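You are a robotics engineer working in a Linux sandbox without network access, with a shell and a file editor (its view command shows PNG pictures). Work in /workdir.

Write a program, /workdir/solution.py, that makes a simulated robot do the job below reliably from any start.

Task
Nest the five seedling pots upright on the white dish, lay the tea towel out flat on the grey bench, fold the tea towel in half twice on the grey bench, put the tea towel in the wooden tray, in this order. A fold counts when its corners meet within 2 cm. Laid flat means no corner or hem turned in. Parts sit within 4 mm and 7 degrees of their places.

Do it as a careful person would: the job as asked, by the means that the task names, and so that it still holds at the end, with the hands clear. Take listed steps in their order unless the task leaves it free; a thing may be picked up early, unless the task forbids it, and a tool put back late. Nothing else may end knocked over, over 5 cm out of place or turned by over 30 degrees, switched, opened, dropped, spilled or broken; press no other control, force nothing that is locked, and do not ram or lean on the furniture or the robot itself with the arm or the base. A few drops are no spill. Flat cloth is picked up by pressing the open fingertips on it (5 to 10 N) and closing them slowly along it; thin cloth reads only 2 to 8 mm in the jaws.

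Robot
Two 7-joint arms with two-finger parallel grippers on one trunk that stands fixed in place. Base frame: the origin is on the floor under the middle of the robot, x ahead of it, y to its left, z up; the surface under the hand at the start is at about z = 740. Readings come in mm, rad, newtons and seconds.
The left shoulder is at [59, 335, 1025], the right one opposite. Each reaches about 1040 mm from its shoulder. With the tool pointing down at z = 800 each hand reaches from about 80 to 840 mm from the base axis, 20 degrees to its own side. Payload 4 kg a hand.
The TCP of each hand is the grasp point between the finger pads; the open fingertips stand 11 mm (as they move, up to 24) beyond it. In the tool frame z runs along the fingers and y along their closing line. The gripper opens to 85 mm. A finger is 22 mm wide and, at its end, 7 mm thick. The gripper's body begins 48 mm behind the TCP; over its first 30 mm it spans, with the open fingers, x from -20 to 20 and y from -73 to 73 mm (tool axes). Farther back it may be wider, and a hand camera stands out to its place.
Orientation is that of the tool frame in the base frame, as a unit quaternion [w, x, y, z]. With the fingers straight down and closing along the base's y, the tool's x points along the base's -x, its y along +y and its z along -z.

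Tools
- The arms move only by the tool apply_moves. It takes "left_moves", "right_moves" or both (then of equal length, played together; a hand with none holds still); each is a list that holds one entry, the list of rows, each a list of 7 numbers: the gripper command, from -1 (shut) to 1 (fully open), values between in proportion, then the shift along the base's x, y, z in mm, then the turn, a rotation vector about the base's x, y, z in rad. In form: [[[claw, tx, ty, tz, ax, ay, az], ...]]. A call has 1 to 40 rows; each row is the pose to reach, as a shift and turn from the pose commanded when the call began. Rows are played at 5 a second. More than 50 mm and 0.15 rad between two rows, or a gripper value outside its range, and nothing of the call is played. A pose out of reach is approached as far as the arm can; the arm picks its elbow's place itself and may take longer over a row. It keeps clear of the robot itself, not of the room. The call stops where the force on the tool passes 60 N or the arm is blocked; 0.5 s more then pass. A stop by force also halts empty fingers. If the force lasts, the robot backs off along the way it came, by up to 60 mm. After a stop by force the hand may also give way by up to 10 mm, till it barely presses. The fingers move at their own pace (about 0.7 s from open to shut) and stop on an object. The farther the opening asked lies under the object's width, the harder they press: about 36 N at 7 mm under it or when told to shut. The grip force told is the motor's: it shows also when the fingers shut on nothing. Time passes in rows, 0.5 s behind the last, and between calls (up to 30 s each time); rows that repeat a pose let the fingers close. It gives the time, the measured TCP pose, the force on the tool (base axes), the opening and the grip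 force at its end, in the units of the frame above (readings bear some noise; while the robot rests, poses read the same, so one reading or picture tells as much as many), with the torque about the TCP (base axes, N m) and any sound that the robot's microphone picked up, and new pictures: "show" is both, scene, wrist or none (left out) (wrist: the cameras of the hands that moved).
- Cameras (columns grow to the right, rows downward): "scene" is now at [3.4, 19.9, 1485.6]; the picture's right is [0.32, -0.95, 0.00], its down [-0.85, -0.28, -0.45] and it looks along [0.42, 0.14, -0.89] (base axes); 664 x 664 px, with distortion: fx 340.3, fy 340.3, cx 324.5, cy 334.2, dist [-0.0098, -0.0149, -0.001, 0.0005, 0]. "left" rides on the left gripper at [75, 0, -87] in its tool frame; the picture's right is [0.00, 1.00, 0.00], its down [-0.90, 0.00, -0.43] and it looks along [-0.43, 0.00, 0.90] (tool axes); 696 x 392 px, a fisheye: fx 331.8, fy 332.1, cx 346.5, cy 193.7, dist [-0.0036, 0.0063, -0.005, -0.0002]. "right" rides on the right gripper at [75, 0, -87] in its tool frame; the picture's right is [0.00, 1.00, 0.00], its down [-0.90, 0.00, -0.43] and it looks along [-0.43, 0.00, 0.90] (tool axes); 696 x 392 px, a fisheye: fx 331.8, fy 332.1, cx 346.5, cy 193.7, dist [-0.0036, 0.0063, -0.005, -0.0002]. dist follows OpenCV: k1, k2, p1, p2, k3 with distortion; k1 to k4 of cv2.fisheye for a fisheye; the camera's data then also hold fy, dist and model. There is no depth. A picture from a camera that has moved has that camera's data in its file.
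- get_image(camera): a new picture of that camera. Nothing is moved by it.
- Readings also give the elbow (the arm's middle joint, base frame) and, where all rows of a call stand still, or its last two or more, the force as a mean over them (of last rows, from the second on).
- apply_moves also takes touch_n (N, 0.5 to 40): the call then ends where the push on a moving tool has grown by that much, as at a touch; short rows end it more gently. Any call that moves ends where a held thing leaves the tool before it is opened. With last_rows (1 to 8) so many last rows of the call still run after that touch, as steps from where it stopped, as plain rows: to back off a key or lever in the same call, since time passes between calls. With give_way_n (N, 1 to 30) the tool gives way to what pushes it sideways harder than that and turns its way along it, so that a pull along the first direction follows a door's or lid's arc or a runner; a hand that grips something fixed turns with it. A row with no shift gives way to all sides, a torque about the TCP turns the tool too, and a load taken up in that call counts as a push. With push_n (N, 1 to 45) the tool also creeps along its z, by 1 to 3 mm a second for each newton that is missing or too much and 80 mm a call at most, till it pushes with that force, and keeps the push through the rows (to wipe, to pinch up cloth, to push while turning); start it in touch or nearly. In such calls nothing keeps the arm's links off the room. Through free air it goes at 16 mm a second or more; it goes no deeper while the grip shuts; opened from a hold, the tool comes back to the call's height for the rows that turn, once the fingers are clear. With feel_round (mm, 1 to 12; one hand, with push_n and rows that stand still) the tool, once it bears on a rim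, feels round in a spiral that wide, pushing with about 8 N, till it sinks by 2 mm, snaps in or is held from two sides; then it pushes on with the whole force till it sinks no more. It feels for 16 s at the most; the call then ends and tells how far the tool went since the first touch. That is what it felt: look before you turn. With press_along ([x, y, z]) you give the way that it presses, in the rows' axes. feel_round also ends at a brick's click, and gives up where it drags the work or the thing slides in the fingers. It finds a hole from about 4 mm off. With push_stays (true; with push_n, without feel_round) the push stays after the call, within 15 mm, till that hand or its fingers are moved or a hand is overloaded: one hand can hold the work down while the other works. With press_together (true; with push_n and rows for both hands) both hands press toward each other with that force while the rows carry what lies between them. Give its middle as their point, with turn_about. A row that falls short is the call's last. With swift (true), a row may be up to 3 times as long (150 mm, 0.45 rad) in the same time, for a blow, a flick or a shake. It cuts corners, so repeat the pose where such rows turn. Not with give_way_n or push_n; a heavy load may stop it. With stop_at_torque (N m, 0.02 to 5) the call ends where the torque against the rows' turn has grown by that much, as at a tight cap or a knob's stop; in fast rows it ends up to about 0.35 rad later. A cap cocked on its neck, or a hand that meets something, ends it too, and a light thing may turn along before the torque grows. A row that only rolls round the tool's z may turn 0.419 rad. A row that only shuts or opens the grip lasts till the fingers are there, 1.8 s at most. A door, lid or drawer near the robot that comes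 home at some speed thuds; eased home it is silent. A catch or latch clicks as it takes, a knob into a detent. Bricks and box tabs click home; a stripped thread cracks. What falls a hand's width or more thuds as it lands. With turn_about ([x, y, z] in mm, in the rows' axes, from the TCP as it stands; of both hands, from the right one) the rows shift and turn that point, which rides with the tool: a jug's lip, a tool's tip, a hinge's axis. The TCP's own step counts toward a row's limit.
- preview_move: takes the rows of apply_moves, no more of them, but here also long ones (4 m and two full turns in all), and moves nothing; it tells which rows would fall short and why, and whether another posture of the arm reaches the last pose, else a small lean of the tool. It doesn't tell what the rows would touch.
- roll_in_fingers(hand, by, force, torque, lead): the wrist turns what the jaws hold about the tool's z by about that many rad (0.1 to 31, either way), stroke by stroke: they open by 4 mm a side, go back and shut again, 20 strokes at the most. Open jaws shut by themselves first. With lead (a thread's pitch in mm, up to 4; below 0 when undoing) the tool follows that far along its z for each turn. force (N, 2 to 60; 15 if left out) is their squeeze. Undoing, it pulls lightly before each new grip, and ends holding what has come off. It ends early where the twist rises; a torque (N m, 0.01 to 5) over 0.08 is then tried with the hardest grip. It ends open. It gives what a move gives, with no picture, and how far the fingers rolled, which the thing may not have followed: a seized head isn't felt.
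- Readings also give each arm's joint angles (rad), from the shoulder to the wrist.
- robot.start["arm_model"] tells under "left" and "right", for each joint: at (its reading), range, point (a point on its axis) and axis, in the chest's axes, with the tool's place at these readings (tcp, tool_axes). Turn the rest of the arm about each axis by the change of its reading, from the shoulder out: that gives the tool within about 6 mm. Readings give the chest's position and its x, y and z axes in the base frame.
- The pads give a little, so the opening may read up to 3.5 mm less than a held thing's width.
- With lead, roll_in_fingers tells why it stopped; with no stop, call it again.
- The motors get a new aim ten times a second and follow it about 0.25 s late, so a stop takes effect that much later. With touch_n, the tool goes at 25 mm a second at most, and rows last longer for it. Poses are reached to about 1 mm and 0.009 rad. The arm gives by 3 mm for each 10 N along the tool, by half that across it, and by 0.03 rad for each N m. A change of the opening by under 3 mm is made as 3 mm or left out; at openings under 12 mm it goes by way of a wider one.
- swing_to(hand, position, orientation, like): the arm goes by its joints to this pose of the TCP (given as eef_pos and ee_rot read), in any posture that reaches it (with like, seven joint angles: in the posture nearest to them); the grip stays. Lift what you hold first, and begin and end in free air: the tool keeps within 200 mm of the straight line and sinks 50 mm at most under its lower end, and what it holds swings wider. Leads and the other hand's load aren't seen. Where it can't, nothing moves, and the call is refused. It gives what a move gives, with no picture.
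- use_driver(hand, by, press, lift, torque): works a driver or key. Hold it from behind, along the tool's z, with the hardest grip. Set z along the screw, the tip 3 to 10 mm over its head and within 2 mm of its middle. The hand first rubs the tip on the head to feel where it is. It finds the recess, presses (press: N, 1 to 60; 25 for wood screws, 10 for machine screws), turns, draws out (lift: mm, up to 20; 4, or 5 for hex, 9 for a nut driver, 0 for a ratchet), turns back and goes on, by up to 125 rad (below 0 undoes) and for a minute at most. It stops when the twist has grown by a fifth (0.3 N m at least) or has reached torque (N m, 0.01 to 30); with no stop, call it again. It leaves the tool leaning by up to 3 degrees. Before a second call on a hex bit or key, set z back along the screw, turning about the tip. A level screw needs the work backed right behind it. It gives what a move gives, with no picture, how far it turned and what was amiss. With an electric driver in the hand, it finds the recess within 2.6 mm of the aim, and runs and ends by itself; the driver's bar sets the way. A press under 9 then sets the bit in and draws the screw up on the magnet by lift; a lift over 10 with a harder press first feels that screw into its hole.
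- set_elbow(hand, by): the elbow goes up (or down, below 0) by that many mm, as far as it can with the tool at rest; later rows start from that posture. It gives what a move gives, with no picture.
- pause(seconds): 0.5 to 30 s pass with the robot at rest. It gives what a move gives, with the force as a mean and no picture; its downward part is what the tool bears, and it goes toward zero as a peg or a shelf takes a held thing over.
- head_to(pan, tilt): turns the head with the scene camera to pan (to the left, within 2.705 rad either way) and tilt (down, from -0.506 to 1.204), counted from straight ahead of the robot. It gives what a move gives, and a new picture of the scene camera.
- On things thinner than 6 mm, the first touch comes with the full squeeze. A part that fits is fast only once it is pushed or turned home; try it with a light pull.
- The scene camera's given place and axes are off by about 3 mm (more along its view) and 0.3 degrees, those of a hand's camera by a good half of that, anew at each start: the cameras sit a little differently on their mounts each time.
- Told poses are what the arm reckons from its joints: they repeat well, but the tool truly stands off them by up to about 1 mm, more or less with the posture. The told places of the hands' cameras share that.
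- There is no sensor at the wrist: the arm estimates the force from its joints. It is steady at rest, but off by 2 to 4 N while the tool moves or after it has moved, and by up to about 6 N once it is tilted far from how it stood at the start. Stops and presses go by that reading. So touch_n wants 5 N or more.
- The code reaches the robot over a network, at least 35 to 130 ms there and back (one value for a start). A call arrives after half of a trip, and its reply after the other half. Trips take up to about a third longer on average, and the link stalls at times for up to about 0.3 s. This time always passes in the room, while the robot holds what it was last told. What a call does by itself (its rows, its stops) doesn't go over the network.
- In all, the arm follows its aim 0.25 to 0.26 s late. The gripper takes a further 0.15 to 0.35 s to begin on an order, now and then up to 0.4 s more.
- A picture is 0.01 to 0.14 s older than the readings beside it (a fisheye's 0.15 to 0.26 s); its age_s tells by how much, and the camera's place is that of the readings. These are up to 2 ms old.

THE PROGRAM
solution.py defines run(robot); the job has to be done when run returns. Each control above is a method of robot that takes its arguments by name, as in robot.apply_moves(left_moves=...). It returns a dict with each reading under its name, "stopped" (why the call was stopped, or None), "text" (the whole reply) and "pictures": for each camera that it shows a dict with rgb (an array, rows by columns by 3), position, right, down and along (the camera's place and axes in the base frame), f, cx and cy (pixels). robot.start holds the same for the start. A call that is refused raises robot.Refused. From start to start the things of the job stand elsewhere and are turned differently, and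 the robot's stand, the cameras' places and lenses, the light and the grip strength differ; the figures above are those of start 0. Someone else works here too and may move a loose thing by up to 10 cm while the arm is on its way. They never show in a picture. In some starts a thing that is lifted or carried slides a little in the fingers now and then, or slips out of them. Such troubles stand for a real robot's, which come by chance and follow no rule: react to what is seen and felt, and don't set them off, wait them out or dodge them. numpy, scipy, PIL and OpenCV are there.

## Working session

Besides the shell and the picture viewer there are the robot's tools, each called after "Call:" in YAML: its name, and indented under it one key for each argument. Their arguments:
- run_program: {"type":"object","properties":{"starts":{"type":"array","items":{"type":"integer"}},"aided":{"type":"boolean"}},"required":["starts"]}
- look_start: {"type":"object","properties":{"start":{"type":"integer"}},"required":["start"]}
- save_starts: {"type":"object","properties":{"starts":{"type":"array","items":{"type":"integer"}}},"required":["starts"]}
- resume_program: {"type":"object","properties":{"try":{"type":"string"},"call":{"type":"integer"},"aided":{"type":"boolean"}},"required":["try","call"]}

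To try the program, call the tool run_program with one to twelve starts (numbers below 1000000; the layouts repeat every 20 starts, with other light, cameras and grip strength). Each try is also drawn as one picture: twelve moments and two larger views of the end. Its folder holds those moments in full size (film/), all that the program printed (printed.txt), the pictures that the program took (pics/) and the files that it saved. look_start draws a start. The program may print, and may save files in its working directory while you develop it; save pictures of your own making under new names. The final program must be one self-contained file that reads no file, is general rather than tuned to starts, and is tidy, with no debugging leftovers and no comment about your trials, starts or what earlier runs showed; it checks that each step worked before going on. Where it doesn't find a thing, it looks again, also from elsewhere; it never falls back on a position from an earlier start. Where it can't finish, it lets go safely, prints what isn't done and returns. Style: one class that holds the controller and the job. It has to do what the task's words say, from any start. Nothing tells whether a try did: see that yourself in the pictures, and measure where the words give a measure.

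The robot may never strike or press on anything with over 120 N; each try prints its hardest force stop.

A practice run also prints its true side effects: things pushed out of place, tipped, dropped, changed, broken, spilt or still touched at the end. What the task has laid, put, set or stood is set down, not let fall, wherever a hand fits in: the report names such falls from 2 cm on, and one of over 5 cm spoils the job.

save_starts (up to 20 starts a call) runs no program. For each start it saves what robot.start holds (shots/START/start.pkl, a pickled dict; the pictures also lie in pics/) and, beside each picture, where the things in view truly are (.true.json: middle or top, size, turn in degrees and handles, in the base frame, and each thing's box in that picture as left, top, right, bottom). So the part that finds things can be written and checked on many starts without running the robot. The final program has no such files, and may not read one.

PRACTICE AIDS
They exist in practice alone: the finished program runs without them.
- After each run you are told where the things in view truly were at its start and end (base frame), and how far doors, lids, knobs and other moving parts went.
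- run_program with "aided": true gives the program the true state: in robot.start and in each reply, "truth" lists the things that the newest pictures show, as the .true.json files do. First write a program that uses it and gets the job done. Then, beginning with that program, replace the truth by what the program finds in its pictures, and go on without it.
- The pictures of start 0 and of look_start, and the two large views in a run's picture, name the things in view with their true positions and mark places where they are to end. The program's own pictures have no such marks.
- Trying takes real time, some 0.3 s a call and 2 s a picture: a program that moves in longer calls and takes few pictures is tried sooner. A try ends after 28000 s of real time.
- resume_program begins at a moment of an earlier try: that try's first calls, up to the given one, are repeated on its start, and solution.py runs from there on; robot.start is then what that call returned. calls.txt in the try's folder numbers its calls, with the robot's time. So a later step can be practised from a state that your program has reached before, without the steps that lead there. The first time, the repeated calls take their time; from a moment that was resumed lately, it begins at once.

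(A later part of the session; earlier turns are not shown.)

```bash
cd /workdir; sed -n 800,1200p dev/main.py
```

```text
        self.pinch({"left": (corner + axis * (TAIL + 26j), np.angle(-axis) - np.pi / 2, 0)}, 2 * TAIL + 5)

    def room(self):
        """From where to where the bench is free between tray and dish."""
        centre, axis, length, width = self.tray
        return centre.imag + abs(axis.imag) * length / 2 + abs(axis.real) * width / 2, self.dish.imag - DISH_RADIUS

    def lane(self):
        return 1j * (np.mean(self.room()) - 5)

    def hang(self, roll):
        """Lifts the towel by two corners of a hem and draws that hem straight; gives half the hands' distance."""
        y = self.lane()
        self.carry({hand: [pose(z=self.height(hand) + 90)] for hand in HANDS}, step=30)
        self.carry_pairs([self.pair(450 + y - 20j, 125, 1030, 0.1), self.pair(540 + y, 125, 1290, 1.0, roll)], step=35)
        wide = self.pair(540 + y, 175, 1290, 1.0, roll)
        self.move({hand: [end] for hand, end in zip(HANDS, wide)}, step=5, touch_n=5)
        return abs(self.place("left") - self.place("right")) / 2 - 5

    def shake_out(self, half, roll):
        """Slopes the held hem to either side, less each time, so that an edge that is turned in falls open."""
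        self.carry_pairs([self.pair(540 + self.lane(), half, 1320, 1.0, roll, slope)
                          for slope in (0, 0.3, 0.6, 0.6, 0.3, 0, -0.25, 0, 0.1, 0)], step=30)

    def spread(self, first):
        """Lays the hanging towel down toward the robot, its free hem trailing."""
        roll = 0.7 * first
        half, y = self.hang(roll), self.lane()
        if first:
            self.shake_out(half, roll)
        self.carry_pairs([self.pair(730 + y, half, 1290, 1.25, roll)], step=22, hold=3)
        way = [(720, 1225, 1.2), (615, 1168, 0.9), (450, 1030, 0.4), (310, 870, 0), (self.edge + 25, 765, 0)]
        self.carry_pairs([self.pair(x + y, half, z, lean, roll) for x, z, lean in way], step=22)
        self.move({hand: [pose(gap=60)] for hand in HANDS})
        self.travel({hand: [pose(self.place(hand) - 10, 790), pose(z=850)] for hand in HANDS}, step=20)
        if any(map(self.twisted, HANDS)):
            self.park(*HANDS)

    def slide(self, starts, middle):
        """Slides the towel under the shut fingertips, till they are side by side about a middle."""
        self.press({hand: (starts[hand], 0, 0) for hand in HANDS}, 0, push=6)
        half = abs(starts["left"] - starts["right"]) / 2 + 1
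        goals = {hand: middle + 1j * SIDE[hand] * half for hand in HANDS}
        self.move({hand: [pose(at, lean=self.lean_for(hand, at, BENCH, 1))] for hand, at in goals.items()}, step=10, push_n=6)
        self.travel({hand: [pose(z=800)] for hand in HANDS}, step=20)

    def view_sides(self, x, z):
        """Pictures of the towel's two long edges, each with the place where that edge is expected."""
        places = {hand: x + self.lane() + 135j * SIDE[hand] for hand in HANDS}
        self.travel({hand: [self.rise(hand, 890), self.over(hand, at, z, INWARD[hand], 85)] for hand, at in places.items()}, hold=1)
        return {hand: (self.look(hand), at) for hand, at in places.items()}

    def smooth(self):
        """Lets the near hem fall open over the bench's edge, then draws the towel back by its far hem."""
        y = self.lane()
        self.slide({hand: self.edge + 145 + y + 105j * SIDE[hand] for hand in HANDS}, self.edge + 25 + y)
        starts = {}
        for hand, (pic, guess) in self.view_sides(self.edge + 310, 900).items():
            with suppress(Trouble):
                corner, axis, *_ = find_corner(pic, guess, SIDE[hand], np.pi + np.arange(-6, 7) * 0.07, 120)
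                starts[hand] = corner + axis * (18 + 62j * SIDE[hand])
        if not starts:
            raise Trouble("the towel's far hem does not show")
        if len(starts) < 2 or abs(starts["left"] - starts["right"] - 1j * (WIDTH - 124)) > 65:
            hand = max(starts, key=lambda hand: SIDE[hand] * (starts[hand] - y).imag)
            starts[hand] += 20j * SIDE[hand]
            starts[OTHER[hand]] = starts[hand] - 175j * SIDE[hand]
            y += 40j * SIDE[hand]
        self.slide(starts, self.edge + 30 + LENGTH - 18 + y)

    def find_hems(self):
        """The corners of the far hem (1) and of the near one (-1), where both of them show about a width apart."""
        views, hems = self.view_sides(self.edge + 22 + LENGTH / 2, 960), {}
        for way in (1, -1):
            with suppress(Trouble):
                hem = {hand: find_corner(pic, middle + way * 220, way * SIDE[hand], np.angle(-way) + np.arange(-7, 8) * 0.06, 100)
                       for hand, (pic, middle) in views.items()}
                if abs(hem["left"].at - hem["right"].at - 1j * WIDTH) < 80:
                    hems[way] = hem
        return hems

    def pinch_hem(self, hems):
        """Pinches a hem at both corners; the far one if it can, so that the hems take turns at hanging free."""
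        if not hems:
            raise Trouble("both hems of the towel are out of shape")
        way = max(hems)
        self.pinch({hand: (corner.at + corner.axis * (TAIL + 28j * way * SIDE[hand]), INWARD[hand] + np.angle(-way * corner.axis), 0)
                    for hand, corner in hems[way].items()}, 2 * TAIL + 5)

    def flatten(self):
        holder = "left"
        self.grab_heap(holder)
        for turn in range(5):
            length = self.take_lowest(holder)
            if turn and length > 558 - 12 * turn or turn == 4:
                break
            self.hand_over(holder, length)
            holder = OTHER[holder]
        self.lay_diagonal(length)
        self.pinch_peak()
        for turn in range(4):
            self.spread(turn == 0)
            self.smooth()
            hems = self.find_hems()
            if lies_flat(hems):
                return hems
            if turn < 3:
                self.pinch_hem(hems)
        raise Trouble("the towel does not lie flat")

    # Folding

    def fold_once(self, hems):
        """Lifts the towel by the middles of its long edges and lays it down doubled; gives the crease's middle."""
        far, near = ({hand: corner.at for hand, corner in hems[way].items()} for way in (1, -1))
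        axis = unit(sum(far.values()) - sum(near.values()))
        middle = np.mean([*far.values(), *near.values()])
        half = abs(far["left"] + near["left"] - far["right"] - near["right"]) / 4 - 22
        shy = np.clip((95 + middle.imag + half - self.dish.imag) / 130, 0, 0.3)
        self.pinch({hand: (middle + 1j * SIDE[hand] * half * axis, INWARD[hand] + np.angle(axis), 1j * axis * shy * (hand == "left"))
                    for hand in HANDS}, 50)
        low, high = self.room()
        y = 1j * min(max(230, low + WIDTH / 2 + 15), high - WIDTH / 2 - 18)
        self.carry({hand: [pose(z=BENCH + 100)] for hand in HANDS}, step=20)
        self.carry_pairs([self.pair(at, half, z, shy=shy) for at, z in ((middle, 1010), (540 + y, 1050))], step=25, hold=2)
        self.settle(540 + y, half, shy)
        self.carry_pairs([self.pair(690 + y, half, 990, 0.6, shy=shy)], step=25, hold=3)
        way = [(660, 970, 0.6), (570, 952, 0.5), (470, 920, 0.3), (330, 770, 0.1), (305, 750, 0.1)]
        self.carry_pairs([self.pair(x + y, half, z, lean, shy=shy) for x, z, lean in way], step=20)
        self.move({hand: [pose(gap=40)] for hand in HANDS})
        self.travel({hand: [pose(self.place(hand) - 10, 790), pose(z=850)] for hand in HANDS}, step=25)
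        return 290 + y

    def settle(self, middle, half, shy):
        """Slopes the hanging towel from side to side, less each time, so that its two halves hang alike."""
        self.carry_pairs([self.pair(middle, half, 1050, slope=slope, shy=shy)
                          for slope in (0.17, 0.34, 0.17, 0, -0.24, 0, 0.12, 0, -0.05, 0)], step=25, hold=2)

    def check(self, good, complaint):
        if not good:
            raise Trouble(complaint)

    def survey_half(self, crease, white):
        """Checks the first fold; gives the places for both hands on the line midway between the long edges."""
        self.travel({hand: [self.rise(hand, 900), self.over(hand, crease + 150 + 205j * SIDE[hand], 915, INWARD[hand], 85)]
                     for hand in HANDS}, hold=1)
        reach = {}
        for hand in HANDS:
            pic, side = self.look(hand), SIDE[hand]
            edge = crease + 0.5j * side * WIDTH
            first = edge + FOLDED_LENGTH - HEM[white]
            window = (-30, 200, *sorted((-30 * side, 70 * side)))
            end, _, quality = find_stripes(pic, level(BENCH + 5), 5, side * WIDTH, window, first - 85 - 20j * side, 24,
                                           np.pi + np.arange(-3, 4) * 0.04)
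            self.check(quality > 0.7 and abs((end - first).real) < 7, "the first fold is not in the middle")
            reach[hand] = stripe_reach(pic, BENCH + 4, edge, 1, 1j * side)
        self.check(abs(reach["left"] + reach["right"] - 7).max() < 12, "the corners of the first fold do not meet")
        near, far = 0.5j * (reach["left"] - reach["right"])
        return {"left": crease + FOLDED_LENGTH - 28 + far, "right": crease + 24 + near}

    def in_line(self, middle, half, z, axis, lean=0):
        """Poses of both hands on a line that points away from the robot, the left hand farther off."""
        return [self.reaching(hand, middle + SIDE[hand] * half * axis, z, np.angle(axis), axis * (1j * lean - 0.1 * SIDE[hand]))
                for hand in HANDS]

    def press_in_line(self, places, axis, gap, push, layers, lean=0):
        self.travel({"right": [self.rise("right", 900), pose(places["right"] - 220j + 20, 900, np.angle(axis), 0.1 * axis, gap)],
                     "left": [self.rise("left", 900), pose(places["left"] + 20 * axis, 900, np.angle(axis), -0.1 * axis, gap)]})
        self.press({hand: (at, np.angle(axis), axis * (1j * lean - 0.1 * SIDE[hand])) for hand, at in places.items()}, gap, push, layers)

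    def leave_line(self, way):
        """Lifts the open hands off the cloth and takes the right one out of the left one's way."""
        self.travel({hand: [pose(self.place(hand) + way, 800), pose(z=890)] for hand in HANDS}, step=25)
        self.travel({"right": [pose(self.place("right") - 180j + 20, 900, lean=0)]})

    GAP2, PUSH2, LEAN2 = 42, 10, 1.1

    def fold_again(self, places):
        """Lifts the doubled towel by its middle line and lays it down to the right; gives its middle."""
        middle, span = (places["left"] + places["right"]) / 2, places["left"] - places["right"]
        axis, half = unit(span), abs(span) / 2
        self.press_in_line(places, axis, self.GAP2, self.PUSH2, 2)
        self.shut(HANDS, self.PUSH2)
        lean = self.LEAN2
        self.carry_pairs([self.in_line(middle, half, 790, axis), self.in_line(middle + 10j, half, 870, axis, 0.45 * lean),
                          self.in_line(middle + 40j, half, 930, 1, 0.8 * lean)], step=20, hold=2)
        self.carry_pairs([self.in_line(middle + 145j, half, 915, 1, lean)], step=20, hold=3)
        way = [(120, 895, lean), (55, 880, lean), (0, 855, 0.85 * lean), (-80, 775, 0.5), (-100, 756, 0.4)]
        self.carry_pairs([self.in_line(middle + 1j * y, half, z, 1, lean) for y, z, lean in way], step=16)
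        self.move({hand: [pose(gap=36)] for hand in HANDS})
        self.leave_line(-25j)
        return middle - 30j

    def survey_quarter(self, hand, middle, axis, white, z):
        """Checks the twice folded towel; gives its middle, its long axis and its width."""
        side = 1j * axis * SIDE[hand]
        self.travel({hand: [self.rise(hand, 900), self.over(hand, middle + 30 * axis - 5 * side, 950, np.angle(-side), 85, -0.25 * side)]},
                    hold=1)
        pic = self.look(hand)
        window = (-30, 225, -20, FOLDED_WIDTH + 20)
        guess = middle + axis * (FOLDED_LENGTH / 2 - HEM[white] - 97.5)
        end, back, quality = find_stripes(pic, level(z), 5, FOLDED_WIDTH, window, guess, 45, np.angle(-axis) + np.arange(-4, 5) * 0.05)
        self.check(quality > 0.65, "the towel's top layer is out of shape")
        axis = -back
        start = end + back * (FOLDED_LENGTH - HEM[white] + 0.5j * FOLDED_WIDTH)
        left, right = (stripe_reach(pic, z - 4, start + 0.5j * way * FOLDED_WIDTH * axis, axis, 1j * way * axis) for way in (1, -1))
        self.check(abs(left + right - 2).max() < 12, "the corners of the second fold do not meet")
        near, far = start - 1j * axis * (FOLDED_WIDTH / 2 + right) + axis * np.array([30, FOLDED_LENGTH - 55])
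        axis = unit(far - near)
        return near + axis * (FOLDED_LENGTH / 2 - 30), axis

    def stow(self, crease, axis):
        """Takes the folded towel up by its crease and lays it in the tray.

        One finger of each hand holds the cloth down, and the other sweeps the crease up to it.
        """
        gap, push, half = 64, 8, 96
        at = crease + 1j * axis * (gap - 9)
        self.press_in_line({hand: at + axis * (half * SIDE[hand] - 0.5j * gap) for hand in HANDS}, axis, gap, push, 2, 0.07)
        self.shut(HANDS, push, gap // 4, 0.5j * axis * gap)
        centre, along, *_ = self.tray
        self.carry_pairs([self.in_line(at + 1j * axis * y, half, z, axis) for y, z in ((10, 780), (50, 860), (0, 905))]
                         + [self.in_line(centre + 88j * along, half, 905, along)], step=20, hold=3)
        self.carry_pairs([self.in_line(centre + 1j * along * y, half, z, along)
                          for y, z in ((83, 872), (53, 845), (-22, 775), (-42, 757))], step=12, hold=2)
        self.move({hand: [pose(self.place(hand) - 0.5j * along * gap, gap=gap) for gap in (14, 24, 34, 44, 54)] for hand in HANDS}, hold=3)
        self.leave_line(0)
        self.travel({"left": [pose(self.place("left") + 250j + 30, 930)]})
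        self.park("left")

    # The whole job

    def let_go(self):
        """Sets down whatever cloth is held and takes the hands clear."""
        self.now = self.robot.pause(seconds=0.5)
        holding = [hand for hand in HANDS if self.gap[hand] < 1 and self.holds(hand) and self.height(hand) > BENCH + 60]
        holder = max(holding, key=self.height, default=None)
        others = sorted(set(HANDS) - {holder}, key=lambda hand: -SIDE[hand] * self.place(hand).imag)
        with suppress(Trouble):
            self.move({hand: [pose(gap=70)] for hand in others})
        for hand in others:
            self.withdraw(hand)
        if holder:
            with suppress(Trouble):
                y, yaw = self.lane(), INWARD[holder] / 2
                self.hoist(holder, FOOT, max(self.height(holder), 1400))
                self.travel({holder: [pose(FOOT + y), self.reaching(holder, 520 + y, 1150, yaw, 0.6 * heading(yaw)),
                                      self.over(holder, 480 + y, 950, yaw), self.over(holder, 400 + y, 785, yaw)]}, step=30)
            self.withdraw(holder)

    def withdraw(self, hand):
        for _ in range(3):
            with suppress(Trouble):
                self.go(hand, pose(gap=85))
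                return self.park(hand)

    def fold_and_stow(self):
        hems = self.flatten()
        white = hems[1]["left"].white
        middle = self.fold_again(self.survey_half(self.fold_once(hems), white))
        self.stow(*self.survey_quarter("left", middle, 1, white, BENCH + 11))
        self.survey_quarter("right", *self.tray[:2], white, BENCH + 17)

    def handle_towel(self):
        self.locate_tray()
        for _ in range(8):
            try:
                return self.fold_and_stow()
            except Trouble as trouble:
                print("Starting the towel again:", trouble)
                self.let_go()
        raise Trouble("the towel could not be folded")

    def work(self):
        self.park(*HANDS)
        self.nest_pots()
        self.park("left")
        self.handle_towel()
        self.park(*HANDS)


def run(robot):
    Job(robot).work()
```

```bash
cd /workdir; cat dev/wrap.py; cat dev/x7.py; cat dev/build.py
```

```text
# ---------------------------------------------------------------- development harness
import inspect, json, pickle, time, traceback

LAYOUTS = @LAYOUTS@
T0 = time.time()
LOG = open("log.txt", "w")


def rnd(v):
    if isinstance(v, (tuple, list)):
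        return "(" + ", ".join(rnd(x) for x in v) + ")"
    if isinstance(v, np.ndarray):
        return rnd(v.tolist()) if v.ndim else rnd(v.item())
    if isinstance(v, complex):
        return f"{v.real:.1f}{v.imag:+.1f}j" if abs(v) > 1.01 or v == 0 else f"<{np.degrees(np.angle(v)):.1f}"
    if isinstance(v, (float, np.floating)):
        return f"{v:.2f}" if abs(v) < 10 else f"{v:.1f}"
    return str(v)[:60]


def log(*a):
    print(*a, file=LOG, flush=True)


def traced(f):
    def g(*a, **k):
        out = f(*a, **k)
        log("     ", f.__name__, "->", rnd(out))
        return out
    return g


for _n in @TRACED@:
    if _n in globals():
        globals()[_n] = traced(globals()[_n])


def where():
    skip = ("where", "play", "move", "go", "travel", "carry", "carry_pairs", "look", "g", "<dictcomp>", "<listcomp>", "<genexpr>", "overview", "pinch", "<lambda>", "press", "press_in_line")
    f = inspect.currentframe()
    while f.f_code.co_name in skip:
        f = f.f_back
    return f"{f.f_code.co_name}_{f.f_lineno}"


class Counter:
    def __init__(self, robot):
        self.robot, self.start, self.Refused, self.n = robot, robot.start, robot.Refused, 0

    def __getattr__(self, name):
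        def call(**k):
            self.n += 1
            return getattr(self.robot, name)(**k)
        return call


def staged(name):
    def g(self, *a):
        log(f"== {name}{rnd(a)[:40]} after call {self.robot.n}")
        return getattr(Job, name)(self, *a)
    return g


class Dev(Job):
    def __init__(self, robot):
        super().__init__(Counter(robot))
        self.layout = LAYOUTS.get(tuple(robot.start["left_eef_pos"][:2]), -1)
        self.shots, self.calls, self.truth = 0, 0, []

    def play(self, rows, options):
        try:
            ok = super().play(rows, options)
        except Trouble as t:
            log("TROUBLE", where(), t, self.now.get("stopped"))
            raise
        s = self.now
        log(f"{s['time_s']:.0f}s/{time.time()-T0:.0f} {where()}", *[
            f"| {h[0]} {rnd(self.place(h))} z{self.height(h):.1f} F{s[h+'_contact_force']} gap {s[h+'_finger_gap']} gf {s[h+'_finger_force']:.0f}"
            + (f" MISS {self.miss({h: rows[-1][h]}):.0f}" if self.miss({h: rows[-1][h]}) > 8 and not options else "")
            for h in rows[0]], ("STOP " + s["stopped"][:90]) if s["stopped"] else "")
        return ok

    def look(self, camera):
        r = self.robot.get_image(camera=camera)
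        pic = r["pictures"][camera]
        self.shots += 1
        self.truth = r.get("truth") or []
        name = f"s{self.shots:03d}_{where()}_{camera}"
        keep = {k: v for k, v in self.now.items() if k not in ("pictures", "text", "arm_model", "truth")}
        pickle.dump({"pic": pic, "truth": self.truth, "state": keep}, open(name + ".pkl", "wb"))
        t = [t for t in self.truth if t["name"] == "tea towel"]
        if t:
            self.own = np.array(t[0]["own_corners"])
        log("   ", name, *([np.array(t[0]["own_corners"]).astype(int).tolist(), "open", t[0].get("lies_open")] if t and "pot" not in name else []))
        return with_layers(pic)

@EXTRA@

for _n in @STAGES@:
    if hasattr(Job, _n) and _n not in vars(Dev):
        setattr(Dev, _n, staged(_n))
RESUME = @RESUME@


def run(robot):
    job = Dev(robot)
    try:
        key = min(RESUME, key=lambda k: abs(np.array(k) - [*robot.start["left_eef_pos"], *robot.start["right_eef_pos"]]).sum()) if RESUME and robot.start["time_s"] > 0 else None
        if key:
            name, args, state, job.robot.n = pickle.loads(RESUME[key])
            vars(job).update(state)
            log("resumed at", name, job.robot.n, "time", robot.start["time_s"])
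            job.resumed(name, args)
        else:
            job.work()
    except Exception:
        log(traceback.format_exc())
        print(traceback.format_exc()[-300:])
        job.look("scene")
    ORDER = [0, 2, 3, 4, 8, 9, 10, 11, 12, 13, 15, 19, 14, 17, 1, 5, 6, 7, 16, 18]
    index = property(lambda s: s.ORDER.index(s.layout))
    GAP2 = property(lambda s: (40, 46)[s.index % 2])
    LEAN2 = property(lambda s: (1.1, 1.1, 0.5)[s.index % 3])
    restarts = 0
    watch = False

    def c(self):
        return self.own[:, 0] + 1j * self.own[:, 1]

    def nest_pots(self):
        self.locate_dish()

    def check(self, good, complaint):
        f = __import__("sys")._getframe(1).f_locals
        log("CHECK", good, complaint, *[f"{k} {rnd(list(f[k].values()) if isinstance(f[k], dict) else f[k])}" for k in ("quality", "end", "first", "reach", "left", "right") if k in f])

    def carry_pairs(self, pairs, **options):
        Job.carry_pairs(self, pairs, **options)
        if self.watch:
            self.look("scene")

    def shake_out(self, half, roll):
        self.look("scene")
        Job.shake_out(self, half, roll)
        self.look("scene")

    def settle(self, *a):
        if self.index // 2 % 2:
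            Job.settle(self, *a)

    def let_go(self):
        log("== let_go", traceback.format_exc().splitlines()[-1])
        self.restarts += 1
        self.watch = False
        Job.let_go(self)
        if self.restarts >= 3 or self.now["time_s"] > 290:
            raise RuntimeError("enough")

    def fold_once(self, hems):
        log("== fold_once")
        self.watch = True
        return Job.fold_once(self, hems)

    def survey_half(self, crease, white):
        log("== survey_half")
        for dx in (320, 40):
            self.travel({hand: [self.rise(hand, 900), self.over(hand, crease + dx + 205j * SIDE[hand], 915, INWARD[hand], 85)] for hand in HANDS}, hold=1)
            self.look("left"), self.look("right")
        places = Job.survey_half(self, crease, white)
        c = self.c()
        top, bottom = (sorted(c[k], key=lambda p: p.imag) for k in (([1, 2], [0, 3]) if white else ([0, 3], [1, 2])))
        log("RES1 settle", self.index // 2 % 2, "white", white, rnd(np.array(top) - bottom), "top", rnd(top), "pinch off", rnd(places["left"].imag - c.imag.mean()))
        order = [int(np.flatnonzero(c == p)[0]) for p in (top[1], bottom[1], bottom[0], top[0])]
        self.order = order
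        return places

    def shut(self, hands, *a, **k):
        Job.shut(self, hands, *a, **k)
        if self.watch:
            log("SHUT", self.opening("left"), self.opening("right"))
            self.look("left"), self.look("right")

    def survey_quarter(self, hand, middle, axis, white, z):
        log("== survey_quarter", hand)
        side = 1j * axis * SIDE[hand]
        for dx in (170, -50):
            self.travel({hand: [self.rise(hand, 900), self.over(hand, middle + dx * axis + 20 * side, 915, np.angle(-side), 85)]}, hold=1)
            self.look(hand)
        out = Job.survey_quarter(self, hand, middle, axis, white, z)
        c = self.c()[self.order]
        log("RES2" if hand == "left" else "RES3", self.GAP2, self.LEAN2, "spread", rnd(abs(c[:, None] - c).max()), rnd((c - c[0]) / axis), "z", self.own[self.order, 2],
            "corner", rnd((c[0] - middle) / axis), "crease", rnd((out[0] - middle) / axis), rnd(out[1] / axis))
        return out
import sys,pickle
# build.py extra.py [stage files...]
L={tuple(pickle.load(open(f'/workdir/shots/{s}/start.pkl','rb'))['left_eef_pos'][:2]):s for s in range(20)}
extra=open('/workdir/dev/'+sys.argv[1]).read() if len(sys.argv)>1 else ''
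R={}
for f in sys.argv[2:]:
    b=open(f,'rb').read(); R[pickle.loads(b)[2]['key']]=b
w=open('/workdir/dev/wrap.py').read().replace('@LAYOUTS@',repr(L)).replace('@EXTRA@',extra).replace('@RESUME@',repr(R))
w=w.replace('@TRACED@',repr(['fit_lying_pot','find_stripes','find_corner','lowest_tip','find_edge','find_tray']))
w=w.replace('@STAGES@',repr(['nest_pots','grab_heap','take_lowest','lay_diagonal','pinch_peak','spread','smooth','find_hems','pinch_hem','fold_once','fold_again','stow','let_go']))
src=open('/workdir/dev/main.py').read()+w
compile(src,'s','exec'); open('/workdir/solution.py','w').write(src)
```

```bash
cd /workdir; grep -E "^RES|^SHUT|^CHECK False|== let_go|== spread" runs/019_start*/log.txt | cut -c1-230
```

```text
runs/019_start0/log.txt:== spread(True) after call 75
runs/019_start0/log.txt:SHUT 3.2 2.9
runs/019_start0/log.txt:RES1 settle 0 white True (-1.0+6.0j, 1.0+1.0j) top (533.0+59.0j, 535.0+403.0j) pinch off 0.25
runs/019_start0/log.txt:SHUT 3.2 2.0
runs/019_start0/log.txt:CHECK False the corners of the second fold do not meet quality 0.92 end 499.6+274.4j left (45.5, 4.50) right (0.50, 0.50)
runs/019_start0/log.txt:RES2 40 1.1 spread 222.3 (0.0+0.0j, -192.0+112.0j, -86.0-34.0j, -12.0+6.0j) z [741. 741. 741. 741.] corner 129.0+78.2j crease 5.9-89.7j <-1.5
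runs/019_start0/log.txt:SHUT 6.1 7.5
runs/019_start0/log.txt:CHECK False the corners of the second fold do not meet quality 0.83 end 455.4-98.2j left (37.5, 1.50) right (0.50, 0.50)
runs/019_start0/log.txt:RES3 40 1.1 spread 295.7 (0.0+0.0j, -273.1+113.4j, -130.9+78.6j, -6.6+9.2j) z [748. 741. 741. 747.] corner 120.3+67.4j crease -0.3-84.5j <-0.9
runs/019_start10/log.txt:== spread(True) after call 76
runs/019_start10/log.txt:SHUT 2.5 4.0
runs/019_start10/log.txt:RES1 settle 1 white True (2.0+5.0j, 0.0+5.0j) top (536.0+62.0j, 532.0+406.0j) pinch off 0.00
runs/019_start10/log.txt:SHUT 3.1 3.1
runs/019_start10/log.txt:CHECK False the corners of the second fold do not meet quality 0.91 end 494.7+280.2j left (45.5, 45.5) right (0.50, 1.50)
runs/019_start10/log.txt:RES2 40 1.1 spread 200.2 (0.0+0.0j, -165.0+112.0j, -137.0-75.0j, <0.0) z [743. 750. 741. 741.] corner 123.0+79.5j crease 4.9-88.1j <-0.5
runs/019_start10/log.txt:SHUT 3.7 4.3
runs/019_start10/log.txt:CHECK False the corners of the second fold do not meet quality 0.83 end 480.9-136.5j left (45.5, 45.5) right (-11.5, -10.5)
runs/019_start10/log.txt:RES3 40 1.1 spread 226.7 (0.0+0.0j, -177.5+110.3j, -132.2+49.3j, -1.0-32.0j) z [748. 741. 741. 747.] corner 119.1+70.5j crease -1.6-82.5j <-1.2
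runs/019_start11/log.txt:== let_go <run_path>.Trouble: the towel's second corner does not show
runs/019_start11/log.txt:== let_go <run_path>.Trouble: the towel's second corner does not show
runs/019_start12/log.txt:== spread(True) after call 92
runs/019_start12/log.txt:SHUT 2.4 2.9
runs/019_start12/log.txt:RES1 settle 0 white True (6.0+3.0j, 14.0+5.0j) top (537.0+67.0j, 526.0+412.0j) pinch off -0.50
runs/019_start12/log.txt:SHUT 4.3 5.2
runs/019_start12/log.txt:RES2 40 0.5 spread 13.3 (0.0+0.0j, -4.0+2.0j, 3.0+3.0j, 0.0-10.0j) z [748. 743. 741. 741.] corner 126.0+84.2j crease 2.8-86.3j <-0.9
runs/019_start12/log.txt:SHUT 7.6 6.0
runs/019_start12/log.txt:RES3 40 0.5 spread 21.4 (0.0+0.0j, -6.7+12.6j, 6.1+20.2j, 0.2+21.4j) z [755. 751. 749. 747.] corner 126.3+66.7j crease 2.0-70.1j <-3.6
runs/019_start13/log.txt:== spread(True) after call 113
runs/019_start13/log.txt:SHUT 3.1 2.7
runs/019_start13/log.txt:RES1 settle 0 white False (<0.0, 1.0-1.0j) top (536.0+59.0j, 534.0+405.0j) pinch off -0.75
runs/019_start13/log.txt:SHUT 6.1 4.0
runs/019_start13/log.txt:RES2 46 1.1 spread 9.85 (0.0+0.0j, -6.0+7.0j, -4.0+5.0j, -2.0-2.0j) z [745. 742. 741. 741.] corner 129.0+75.8j crease 4.9-93.9j <-1.3
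runs/019_start13/log.txt:SHUT 4.8 4.8
runs/019_start13/log.txt:RES3 46 1.1 spread 19.0 (0.0+0.0j, -6.9+15.6j, 4.5+15.4j, 10.8+15.6j) z [752. 750. 749. 747.] corner 118.9+74.8j crease 0.1-79.9j <-0.6
runs/019_start15/log.txt:== let_go <run_path>.Trouble: the towel's second corner does not show
runs/019_start15/log.txt:== spread(True) after call 175
runs/019_start15/log.txt:== let_go <run_path>.Trouble: both hems of the towel are out of shape
runs/019_start19/log.txt:== let_go <run_path>.Trouble: the towel's second corner does not show
runs/019_start19/log.txt:== spread(True) after call 147
runs/019_start19/log.txt:SHUT 2.4 2.4
runs/019_start19/log.txt:RES1 settle 1 white False (3.0+1.0j, 2.0+5.0j) top (534.0+62.0j, 534.0+408.0j) pinch off -0.50
runs/019_start19/log.txt:SHUT 4.1 3.2
runs/019_start19/log.txt:CHECK False the corners of the second fold do not meet quality 0.90 end 534.1+282.9j left (28.5, 12.5) right (3.50, 1.50)
runs/019_start19/log.txt:RES2 46 0.5 spread 135.3 (0.0+0.0j, -86.0+66.0j, -77.0-69.0j, -26.0-6.0j) z [741. 741. 741. 742.] corner 121.0+86.2j crease 6.8-86.0j <0.1
runs/019_start19/log.txt:SHUT 8.0 8.8
runs/019_start19/log.txt:CHECK False the corners of the second fold do not meet quality 0.69 end 591.3-226.8j left (45.5, -0.50) right (-7.50, -1.50)
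runs/019_start19/log.txt:RES3 46 0.5 spread 188.1 (0.0+0.0j, -161.0+91.7j, -115.8+72.9j, 0.9-4.0j) z [751. 747. 791. 747.] corner 119.0+76.0j crease 44.5-86.2j <-3.2
runs/019_start2/log.txt:== spread(True) after call 75
runs/019_start2/log.txt:SHUT 4.8 2.7
runs/019_start2/log.txt:RES1 settle 0 white True (3.0+10.0j, 0.0+10.0j) top (535.0+61.0j, 534.0+408.0j) pinch off -2.00
runs/019_start2/log.txt:SHUT 4.8 7.1
runs/019_start2/log.txt:CHECK False the corners of the second fold do not meet quality 0.90 end 510.7+263.3j left (8.50, 21.5) right (7.50, -5.50)
runs/019_start2/log.txt:RES2 46 1.1 spread 46.8 (0.0+0.0j, -15.0+31.0j, -35.0+31.0j, -31.0+8.0j) z [741. 741. 741. 741.] corner 143.0+56.5j crease 6.3-93.2j <-0.5
runs/019_start2/log.txt:SHUT 4.8 6.5
runs/019_start2/log.txt:CHECK False the corners of the second fold do not meet quality 0.90 end 553.2-75.9j left (5.50, 30.5) right (7.50, -0.50)
runs/019_start2/log.txt:RES3 46 1.1 spread 59.2 (0.0+0.0j, -26.4+42.1j, -45.7+37.7j, -39.2+22.0j) z [747. 747. 747. 747.] corner 141.5+52.9j crease 8.0-100.8j <-2.2
runs/019_start3/log.txt:== spread(True) after call 75
runs/019_start3/log.txt:SHUT 2.9 3.1
runs/019_start3/log.txt:RES1 settle 1 white True (2.0+9.0j, 2.0+6.0j) top (535.0+62.0j, 535.0+406.0j) pinch off -0.75
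runs/019_start3/log.txt:SHUT 3.1 2.9
runs/019_start3/log.txt:RES2 40 0.5 spread 25.2 (0.0+0.0j, -1.0+7.0j, -8.0+9.0j, -5.0-16.0j) z [742. 741. 741. 741.] corner 129.0+79.2j crease 8.7-91.2j <-0.9
runs/019_start3/log.txt:SHUT 4.8 9.6
runs/019_start3/log.txt:CHECK False the corners of the second fold do not meet quality 0.90 end 513.3-102.1j left (4.50, 12.5) right (-6.50, 1.50)
runs/019_start3/log.txt:RES3 40 0.5 spread 42.1 (0.0+0.0j, -7.3+16.9j, -2.7+15.0j, -20.9-22.9j) z [749. 748. 747. 747.] corner 121.5+76.6j crease -1.9-80.9j <-3.7
runs/019_start4/log.txt:== let_go <run_path>.Trouble: the towel slipped out
runs/019_start4/log.txt:== spread(True) after call 143
runs/019_start4/log.txt:SHUT 2.3 3.6
runs/019_start4/log.txt:RES1 settle 1 white False (3.0+1.0j, 1.0+4.0j) top (534.0+58.0j, 533.0+405.0j) pinch off -0.25
runs/019_start4/log.txt:SHUT 2.3 3.6
runs/019_start4/log.txt:CHECK False the corners of the second fold do not meet quality 0.95 end 529.3+276.2j left (45.5, 9.50) right (0.50, 2.50)
runs/019_start4/log.txt:RES2 46 1.1 spread 198.5 (0.0+0.0j, -148.0+105.0j, -124.0-92.0j, -8.0+1.0j) z [741. 741. 741. 741.] corner 125.0+82.2j crease -0.2-88.3j <-2.1
runs/019_start4/log.txt:SHUT 13.7 8.8
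runs/019_start4/log.txt:CHECK False the corners of the second fold do not meet quality 0.76 end 592.3-205.6j left (45.5, -3.50) right (-0.50, -9.50)
runs/019_start4/log.txt:RES3 46 1.1 spread 281.5 (0.0+0.0j, -258.1+112.2j, -149.7+43.2j, -5.1+4.4j) z [747. 741. 741. 747.] corner 125.6+73.9j crease 43.2-77.5j <1.5
runs/019_start8/log.txt:== spread(True) after call 91
runs/019_start8/log.txt:== let_go <run_path>.Trouble: a place is out of reach
runs/019_start8/log.txt:== spread(True) after call 200
runs/019_start8/log.txt:== let_go <run_path>.Trouble: both hems of the towel are out of shape
runs/019_start9/log.txt:== spread(True) after call 73
runs/019_start9/log.txt:== spread(False) after call 105
runs/019_start9/log.txt:== spread(False) after call 133
runs/019_start9/log.txt:SHUT 3.5 2.3
runs/019_start9/log.txt:RES1 settle 0 white True (0.0+2.0j, 2.0+6.0j) top (533.0+57.0j, 535.0+404.0j) pinch off 2.50
runs/019_start9/log.txt:SHUT 4.3 4.1
runs/019_start9/log.txt:RES2 46 0.5 spread 12.4 (0.0+0.0j, -4.0-2.0j, -2.0-3.0j, -3.0-12.0j) z [744. 743. 743. 741.] corner 127.0+84.2j crease 7.8-84.7j <-0.0
runs/019_start9/log.txt:SHUT 10.4 8.7
runs/019_start9/log.txt:RES3 46 0.5 spread 16.2 (0.0+0.0j, -8.9+3.1j, -6.2+4.8j, -15.9+2.6j) z [749. 750. 749. 747.] corner 126.0+58.1j crease -7.6-99.2j <-4.1
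```

```bash
cd /workdir; ls dev runs | head -120 | tr '\n' ' '; cat dev/x6.py
```

```text
dev: base.py both.py build.py col.py crop.py dry.py e1.py e2.py e3.py e4.py e5.py e6.py e7.py e8.py edges.py folds.py geo.py joints.py lanes.py main.py main_v1.py main_v2.py main_v3.py main_v4.py main_v5.py meas.py ortho.py sheet.py short.py space.py t_cls.py t_cls2.py t_cls3.py t_cls4.py t_diff.py t_dish.py t_grad.py t_half.py t_held.py t_hem.py t_ik.py t_pots.py t_self.py t_set.py t_tip.py t_tip2.py wrap.py x1.py x2.py x3.py x4.py x5.py x6.py x7.py  runs: 002_start0 003_start0 004_start0 005_start0 005_start9 006_start9 007_start0 008_start0 009_start0 010_start0 010_start10 010_start18 010_start2 010_start3 010_start4 010_start5 010_start7 011_start0 011_start1 011_start2 011_start3 011_start4 011_start5 012_start11 012_start13 012_start15 012_start16 012_start6 012_start8 013_start11 013_start12 013_start13 013_start14 013_start15 013_start6 014_start0 014_start10 014_start11 014_start12 014_start13 014_start14 014_start15 014_start17 014_start19 014_start4 014_start8 014_start9 015_start14 016_start0 016_start10 016_start11 016_start12 016_start13 016_start14 016_start15 016_start2 016_start3 016_start4 016_start8 016_start9 017_start0 017_start10 017_start11     ORDER = [0, 2, 3, 4, 8, 9, 10, 11, 12, 13, 15, 19, 14, 17, 1, 5, 6, 7, 16, 18]
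    index = property(lambda s: s.ORDER.index(s.layout))
    restarts = 0

    def corners(self, camera):
        self.look(camera)
        return self.own[:, 0] + 1j * self.own[:, 1]

    def outline(self):
        quad = np.array([t for t in self.truth if t["name"] == "tea towel"][0]["corners"])
        return quad[:, 0] + 1j * quad[:, 1]

    def nest_pots(self):
        self.locate_dish()

    def spread(self):
        log("== spread")
        Job.spread(self)

    def settle(self, middle, half):
        self.look("scene")
        if self.index % 3:
            Job.settle(self, middle, half)
            self.look("scene")

    def let_go(self):
        log("== let_go", traceback.format_exc().splitlines()[-1])
        self.restarts += 1
        Job.let_go(self)
        if self.restarts >= 2 or self.now["time_s"] > 260:
            raise RuntimeError("enough")

    def view_edges(self, middle):
        self.travel({hand: [self.rise(hand, 900), self.over(hand, middle + 40 + 200j * SIDE[hand], 915, INWARD[hand], 85)] for hand in HANDS}, hold=1)
        return {hand: self.look(hand) for hand in HANDS}

    def view_top(self, hand, middle, axis):
        side = 1j * axis * SIDE[hand]
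        self.travel({hand: [self.rise(hand, 900), self.over(hand, middle + 30 * axis - 5 * side, 950, np.angle(-side), 85, 0.25 * -side)]}, hold=1)
        return self.look(hand)

    def fold_again(self, middle, white):
        log("== fold_again")
        self.view_edges(middle)
        c = self.own[:, 0] + 1j * self.own[:, 1]
        top, bottom = (sorted(c[k], key=lambda p: p.imag) for k in (([1, 2], [0, 3]) if white else ([0, 3], [1, 2])))
        crease = sorted(sorted(self.outline(), key=lambda p: p.real)[:2], key=lambda p: p.imag)
        log("RES1", self.index % 3 > 0, rnd(np.array(top) - bottom), "top", rnd(top), "crease", rnd(crease))
        axis = unit(sum(top) - sum(crease))
        g = (39, 45)[self.index % 2]
        d = ((top[0] - bottom[0]) / axis).imag
        inner, goal = {}, {}
        for hand, s in (("left", 30), ("right", 218)):
            p, q = (top[k] + (crease[k] - top[k]) * s / 243 for k in (0, 1))
            dh = d * (1 - s / 243)
            inner[hand] = p + 1j * axis * (g + max(-dh, 0) - 0.3 * abs(dh))
            goal[hand] = q - 1j * axis * (((inner[hand] - p) / axis).imag + dh - 1) + 1j * axis * dh * 0.7
        gap = int(g + 8 + 0.7 * abs(d))
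        self.scoop(inner, axis, gap, 9, 2)
        c1 = self.corners("left")
        log("EXP2", g, gap, "d", rnd(d), "gaps", self.opening("left"), self.opening("right"), "moved", rnd((c1 - c).imag))
        start = {hand: self.place(hand) for hand in HANDS}
        def arc(way):
            self.carry_pairs([self.in_line({h: start[h] + (goal[h] - start[h]) * t for h in HANDS}, BENCH + z, axis) for t, z in way], step=16, hold=2)
        arc([(0.04, 25), (0.25, 75), (0.5, 100)])
        self.look("left"); self.look("scene")
        arc([(0.75, 78), (0.95, 30), (1, 11)])
        self.look("left")
        self.release(1j * axis, 56)
        self.look("left")
        middle = (sum(top) + sum(crease)) / 4 + 88j * axis
        self.view_top("left", middle, axis)
        c2 = self.own[:, 0] + 1j * self.own[:, 1]
        log("RES2", rnd(abs(c2[:, None] - c2).max()), rnd(c2 - top[1]), "static moved", rnd((c2 - c)[c.imag > c.imag.mean()]))
        return middle, axis, white

    def stow(self, middle, axis, white):
        log("== stow")
        c0 = self.own[:, 0] + 1j * self.own[:, 1]
        a, b = sorted(sorted(self.outline(), key=lambda p: p.imag)[:2], key=lambda p: p.real)
        axis = unit(b - a)
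        gap, half, mode = 64, 96, (0, 1, 2, 0)[self.index // 3 % 4]
        at = (a + b) / 2 + 1j * axis * (gap - 9)
        self.scoop({h: at + axis * half * SIDE[h] for h in HANDS}, axis, gap, 8, 4)
        c1 = self.corners("left")
        log("EXP3", mode, "gaps", self.opening("left"), self.opening("right"), "moved", rnd((c1 - c0).imag))
        centre, along, *_ = self.tray
        def line(at, z, axis):
            return self.in_line({h: at + axis * half * SIDE[h] for h in HANDS}, z, axis)
        side = 1j * along
        if mode < 2:
            z = (792, 825)[mode]
            self.carry_pairs([line(at - 25j * axis, 770, axis), line(at - 60j * axis, z, axis), line(centre + 150 * side, z, along), line(centre + 60 * side, z, along)], step=16)
            self.look("left")
            self.carry_pairs([line(centre + 10 * side, 785, along), line(centre - 30 * side, 757, along)], step=12, hold=2)
        else:
            self.carry_pairs([line(at + 10j * axis, 780, axis), line(at + 50j * axis, 860, axis), line(at, 905, axis), line(centre + 100 * side, 905, along)], step=20, hold=3)
            self.look("left")
            self.carry_pairs([line(centre + k * side, z, along) for k, z in ((95, 872), (65, 845), (-10, 775), (-30, 757))], step=12, hold=2)
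        self.look("left")
        self.release(-side, 54)
        self.travel({"left": [pose(self.place("left") + 250j + 30, 930)]})
        self.park("left")
        self.view_top("right", centre, along)
        c2 = self.own[:, 0] + 1j * self.own[:, 1]
        log("RES3", mode, rnd(abs(c2[:, None] - c2).max()), rnd((c0 - c0.mean()) / axis), "->", rnd((c2 - c2.mean()) / along), "in tray", rnd((c2.mean() - centre) / along))
```

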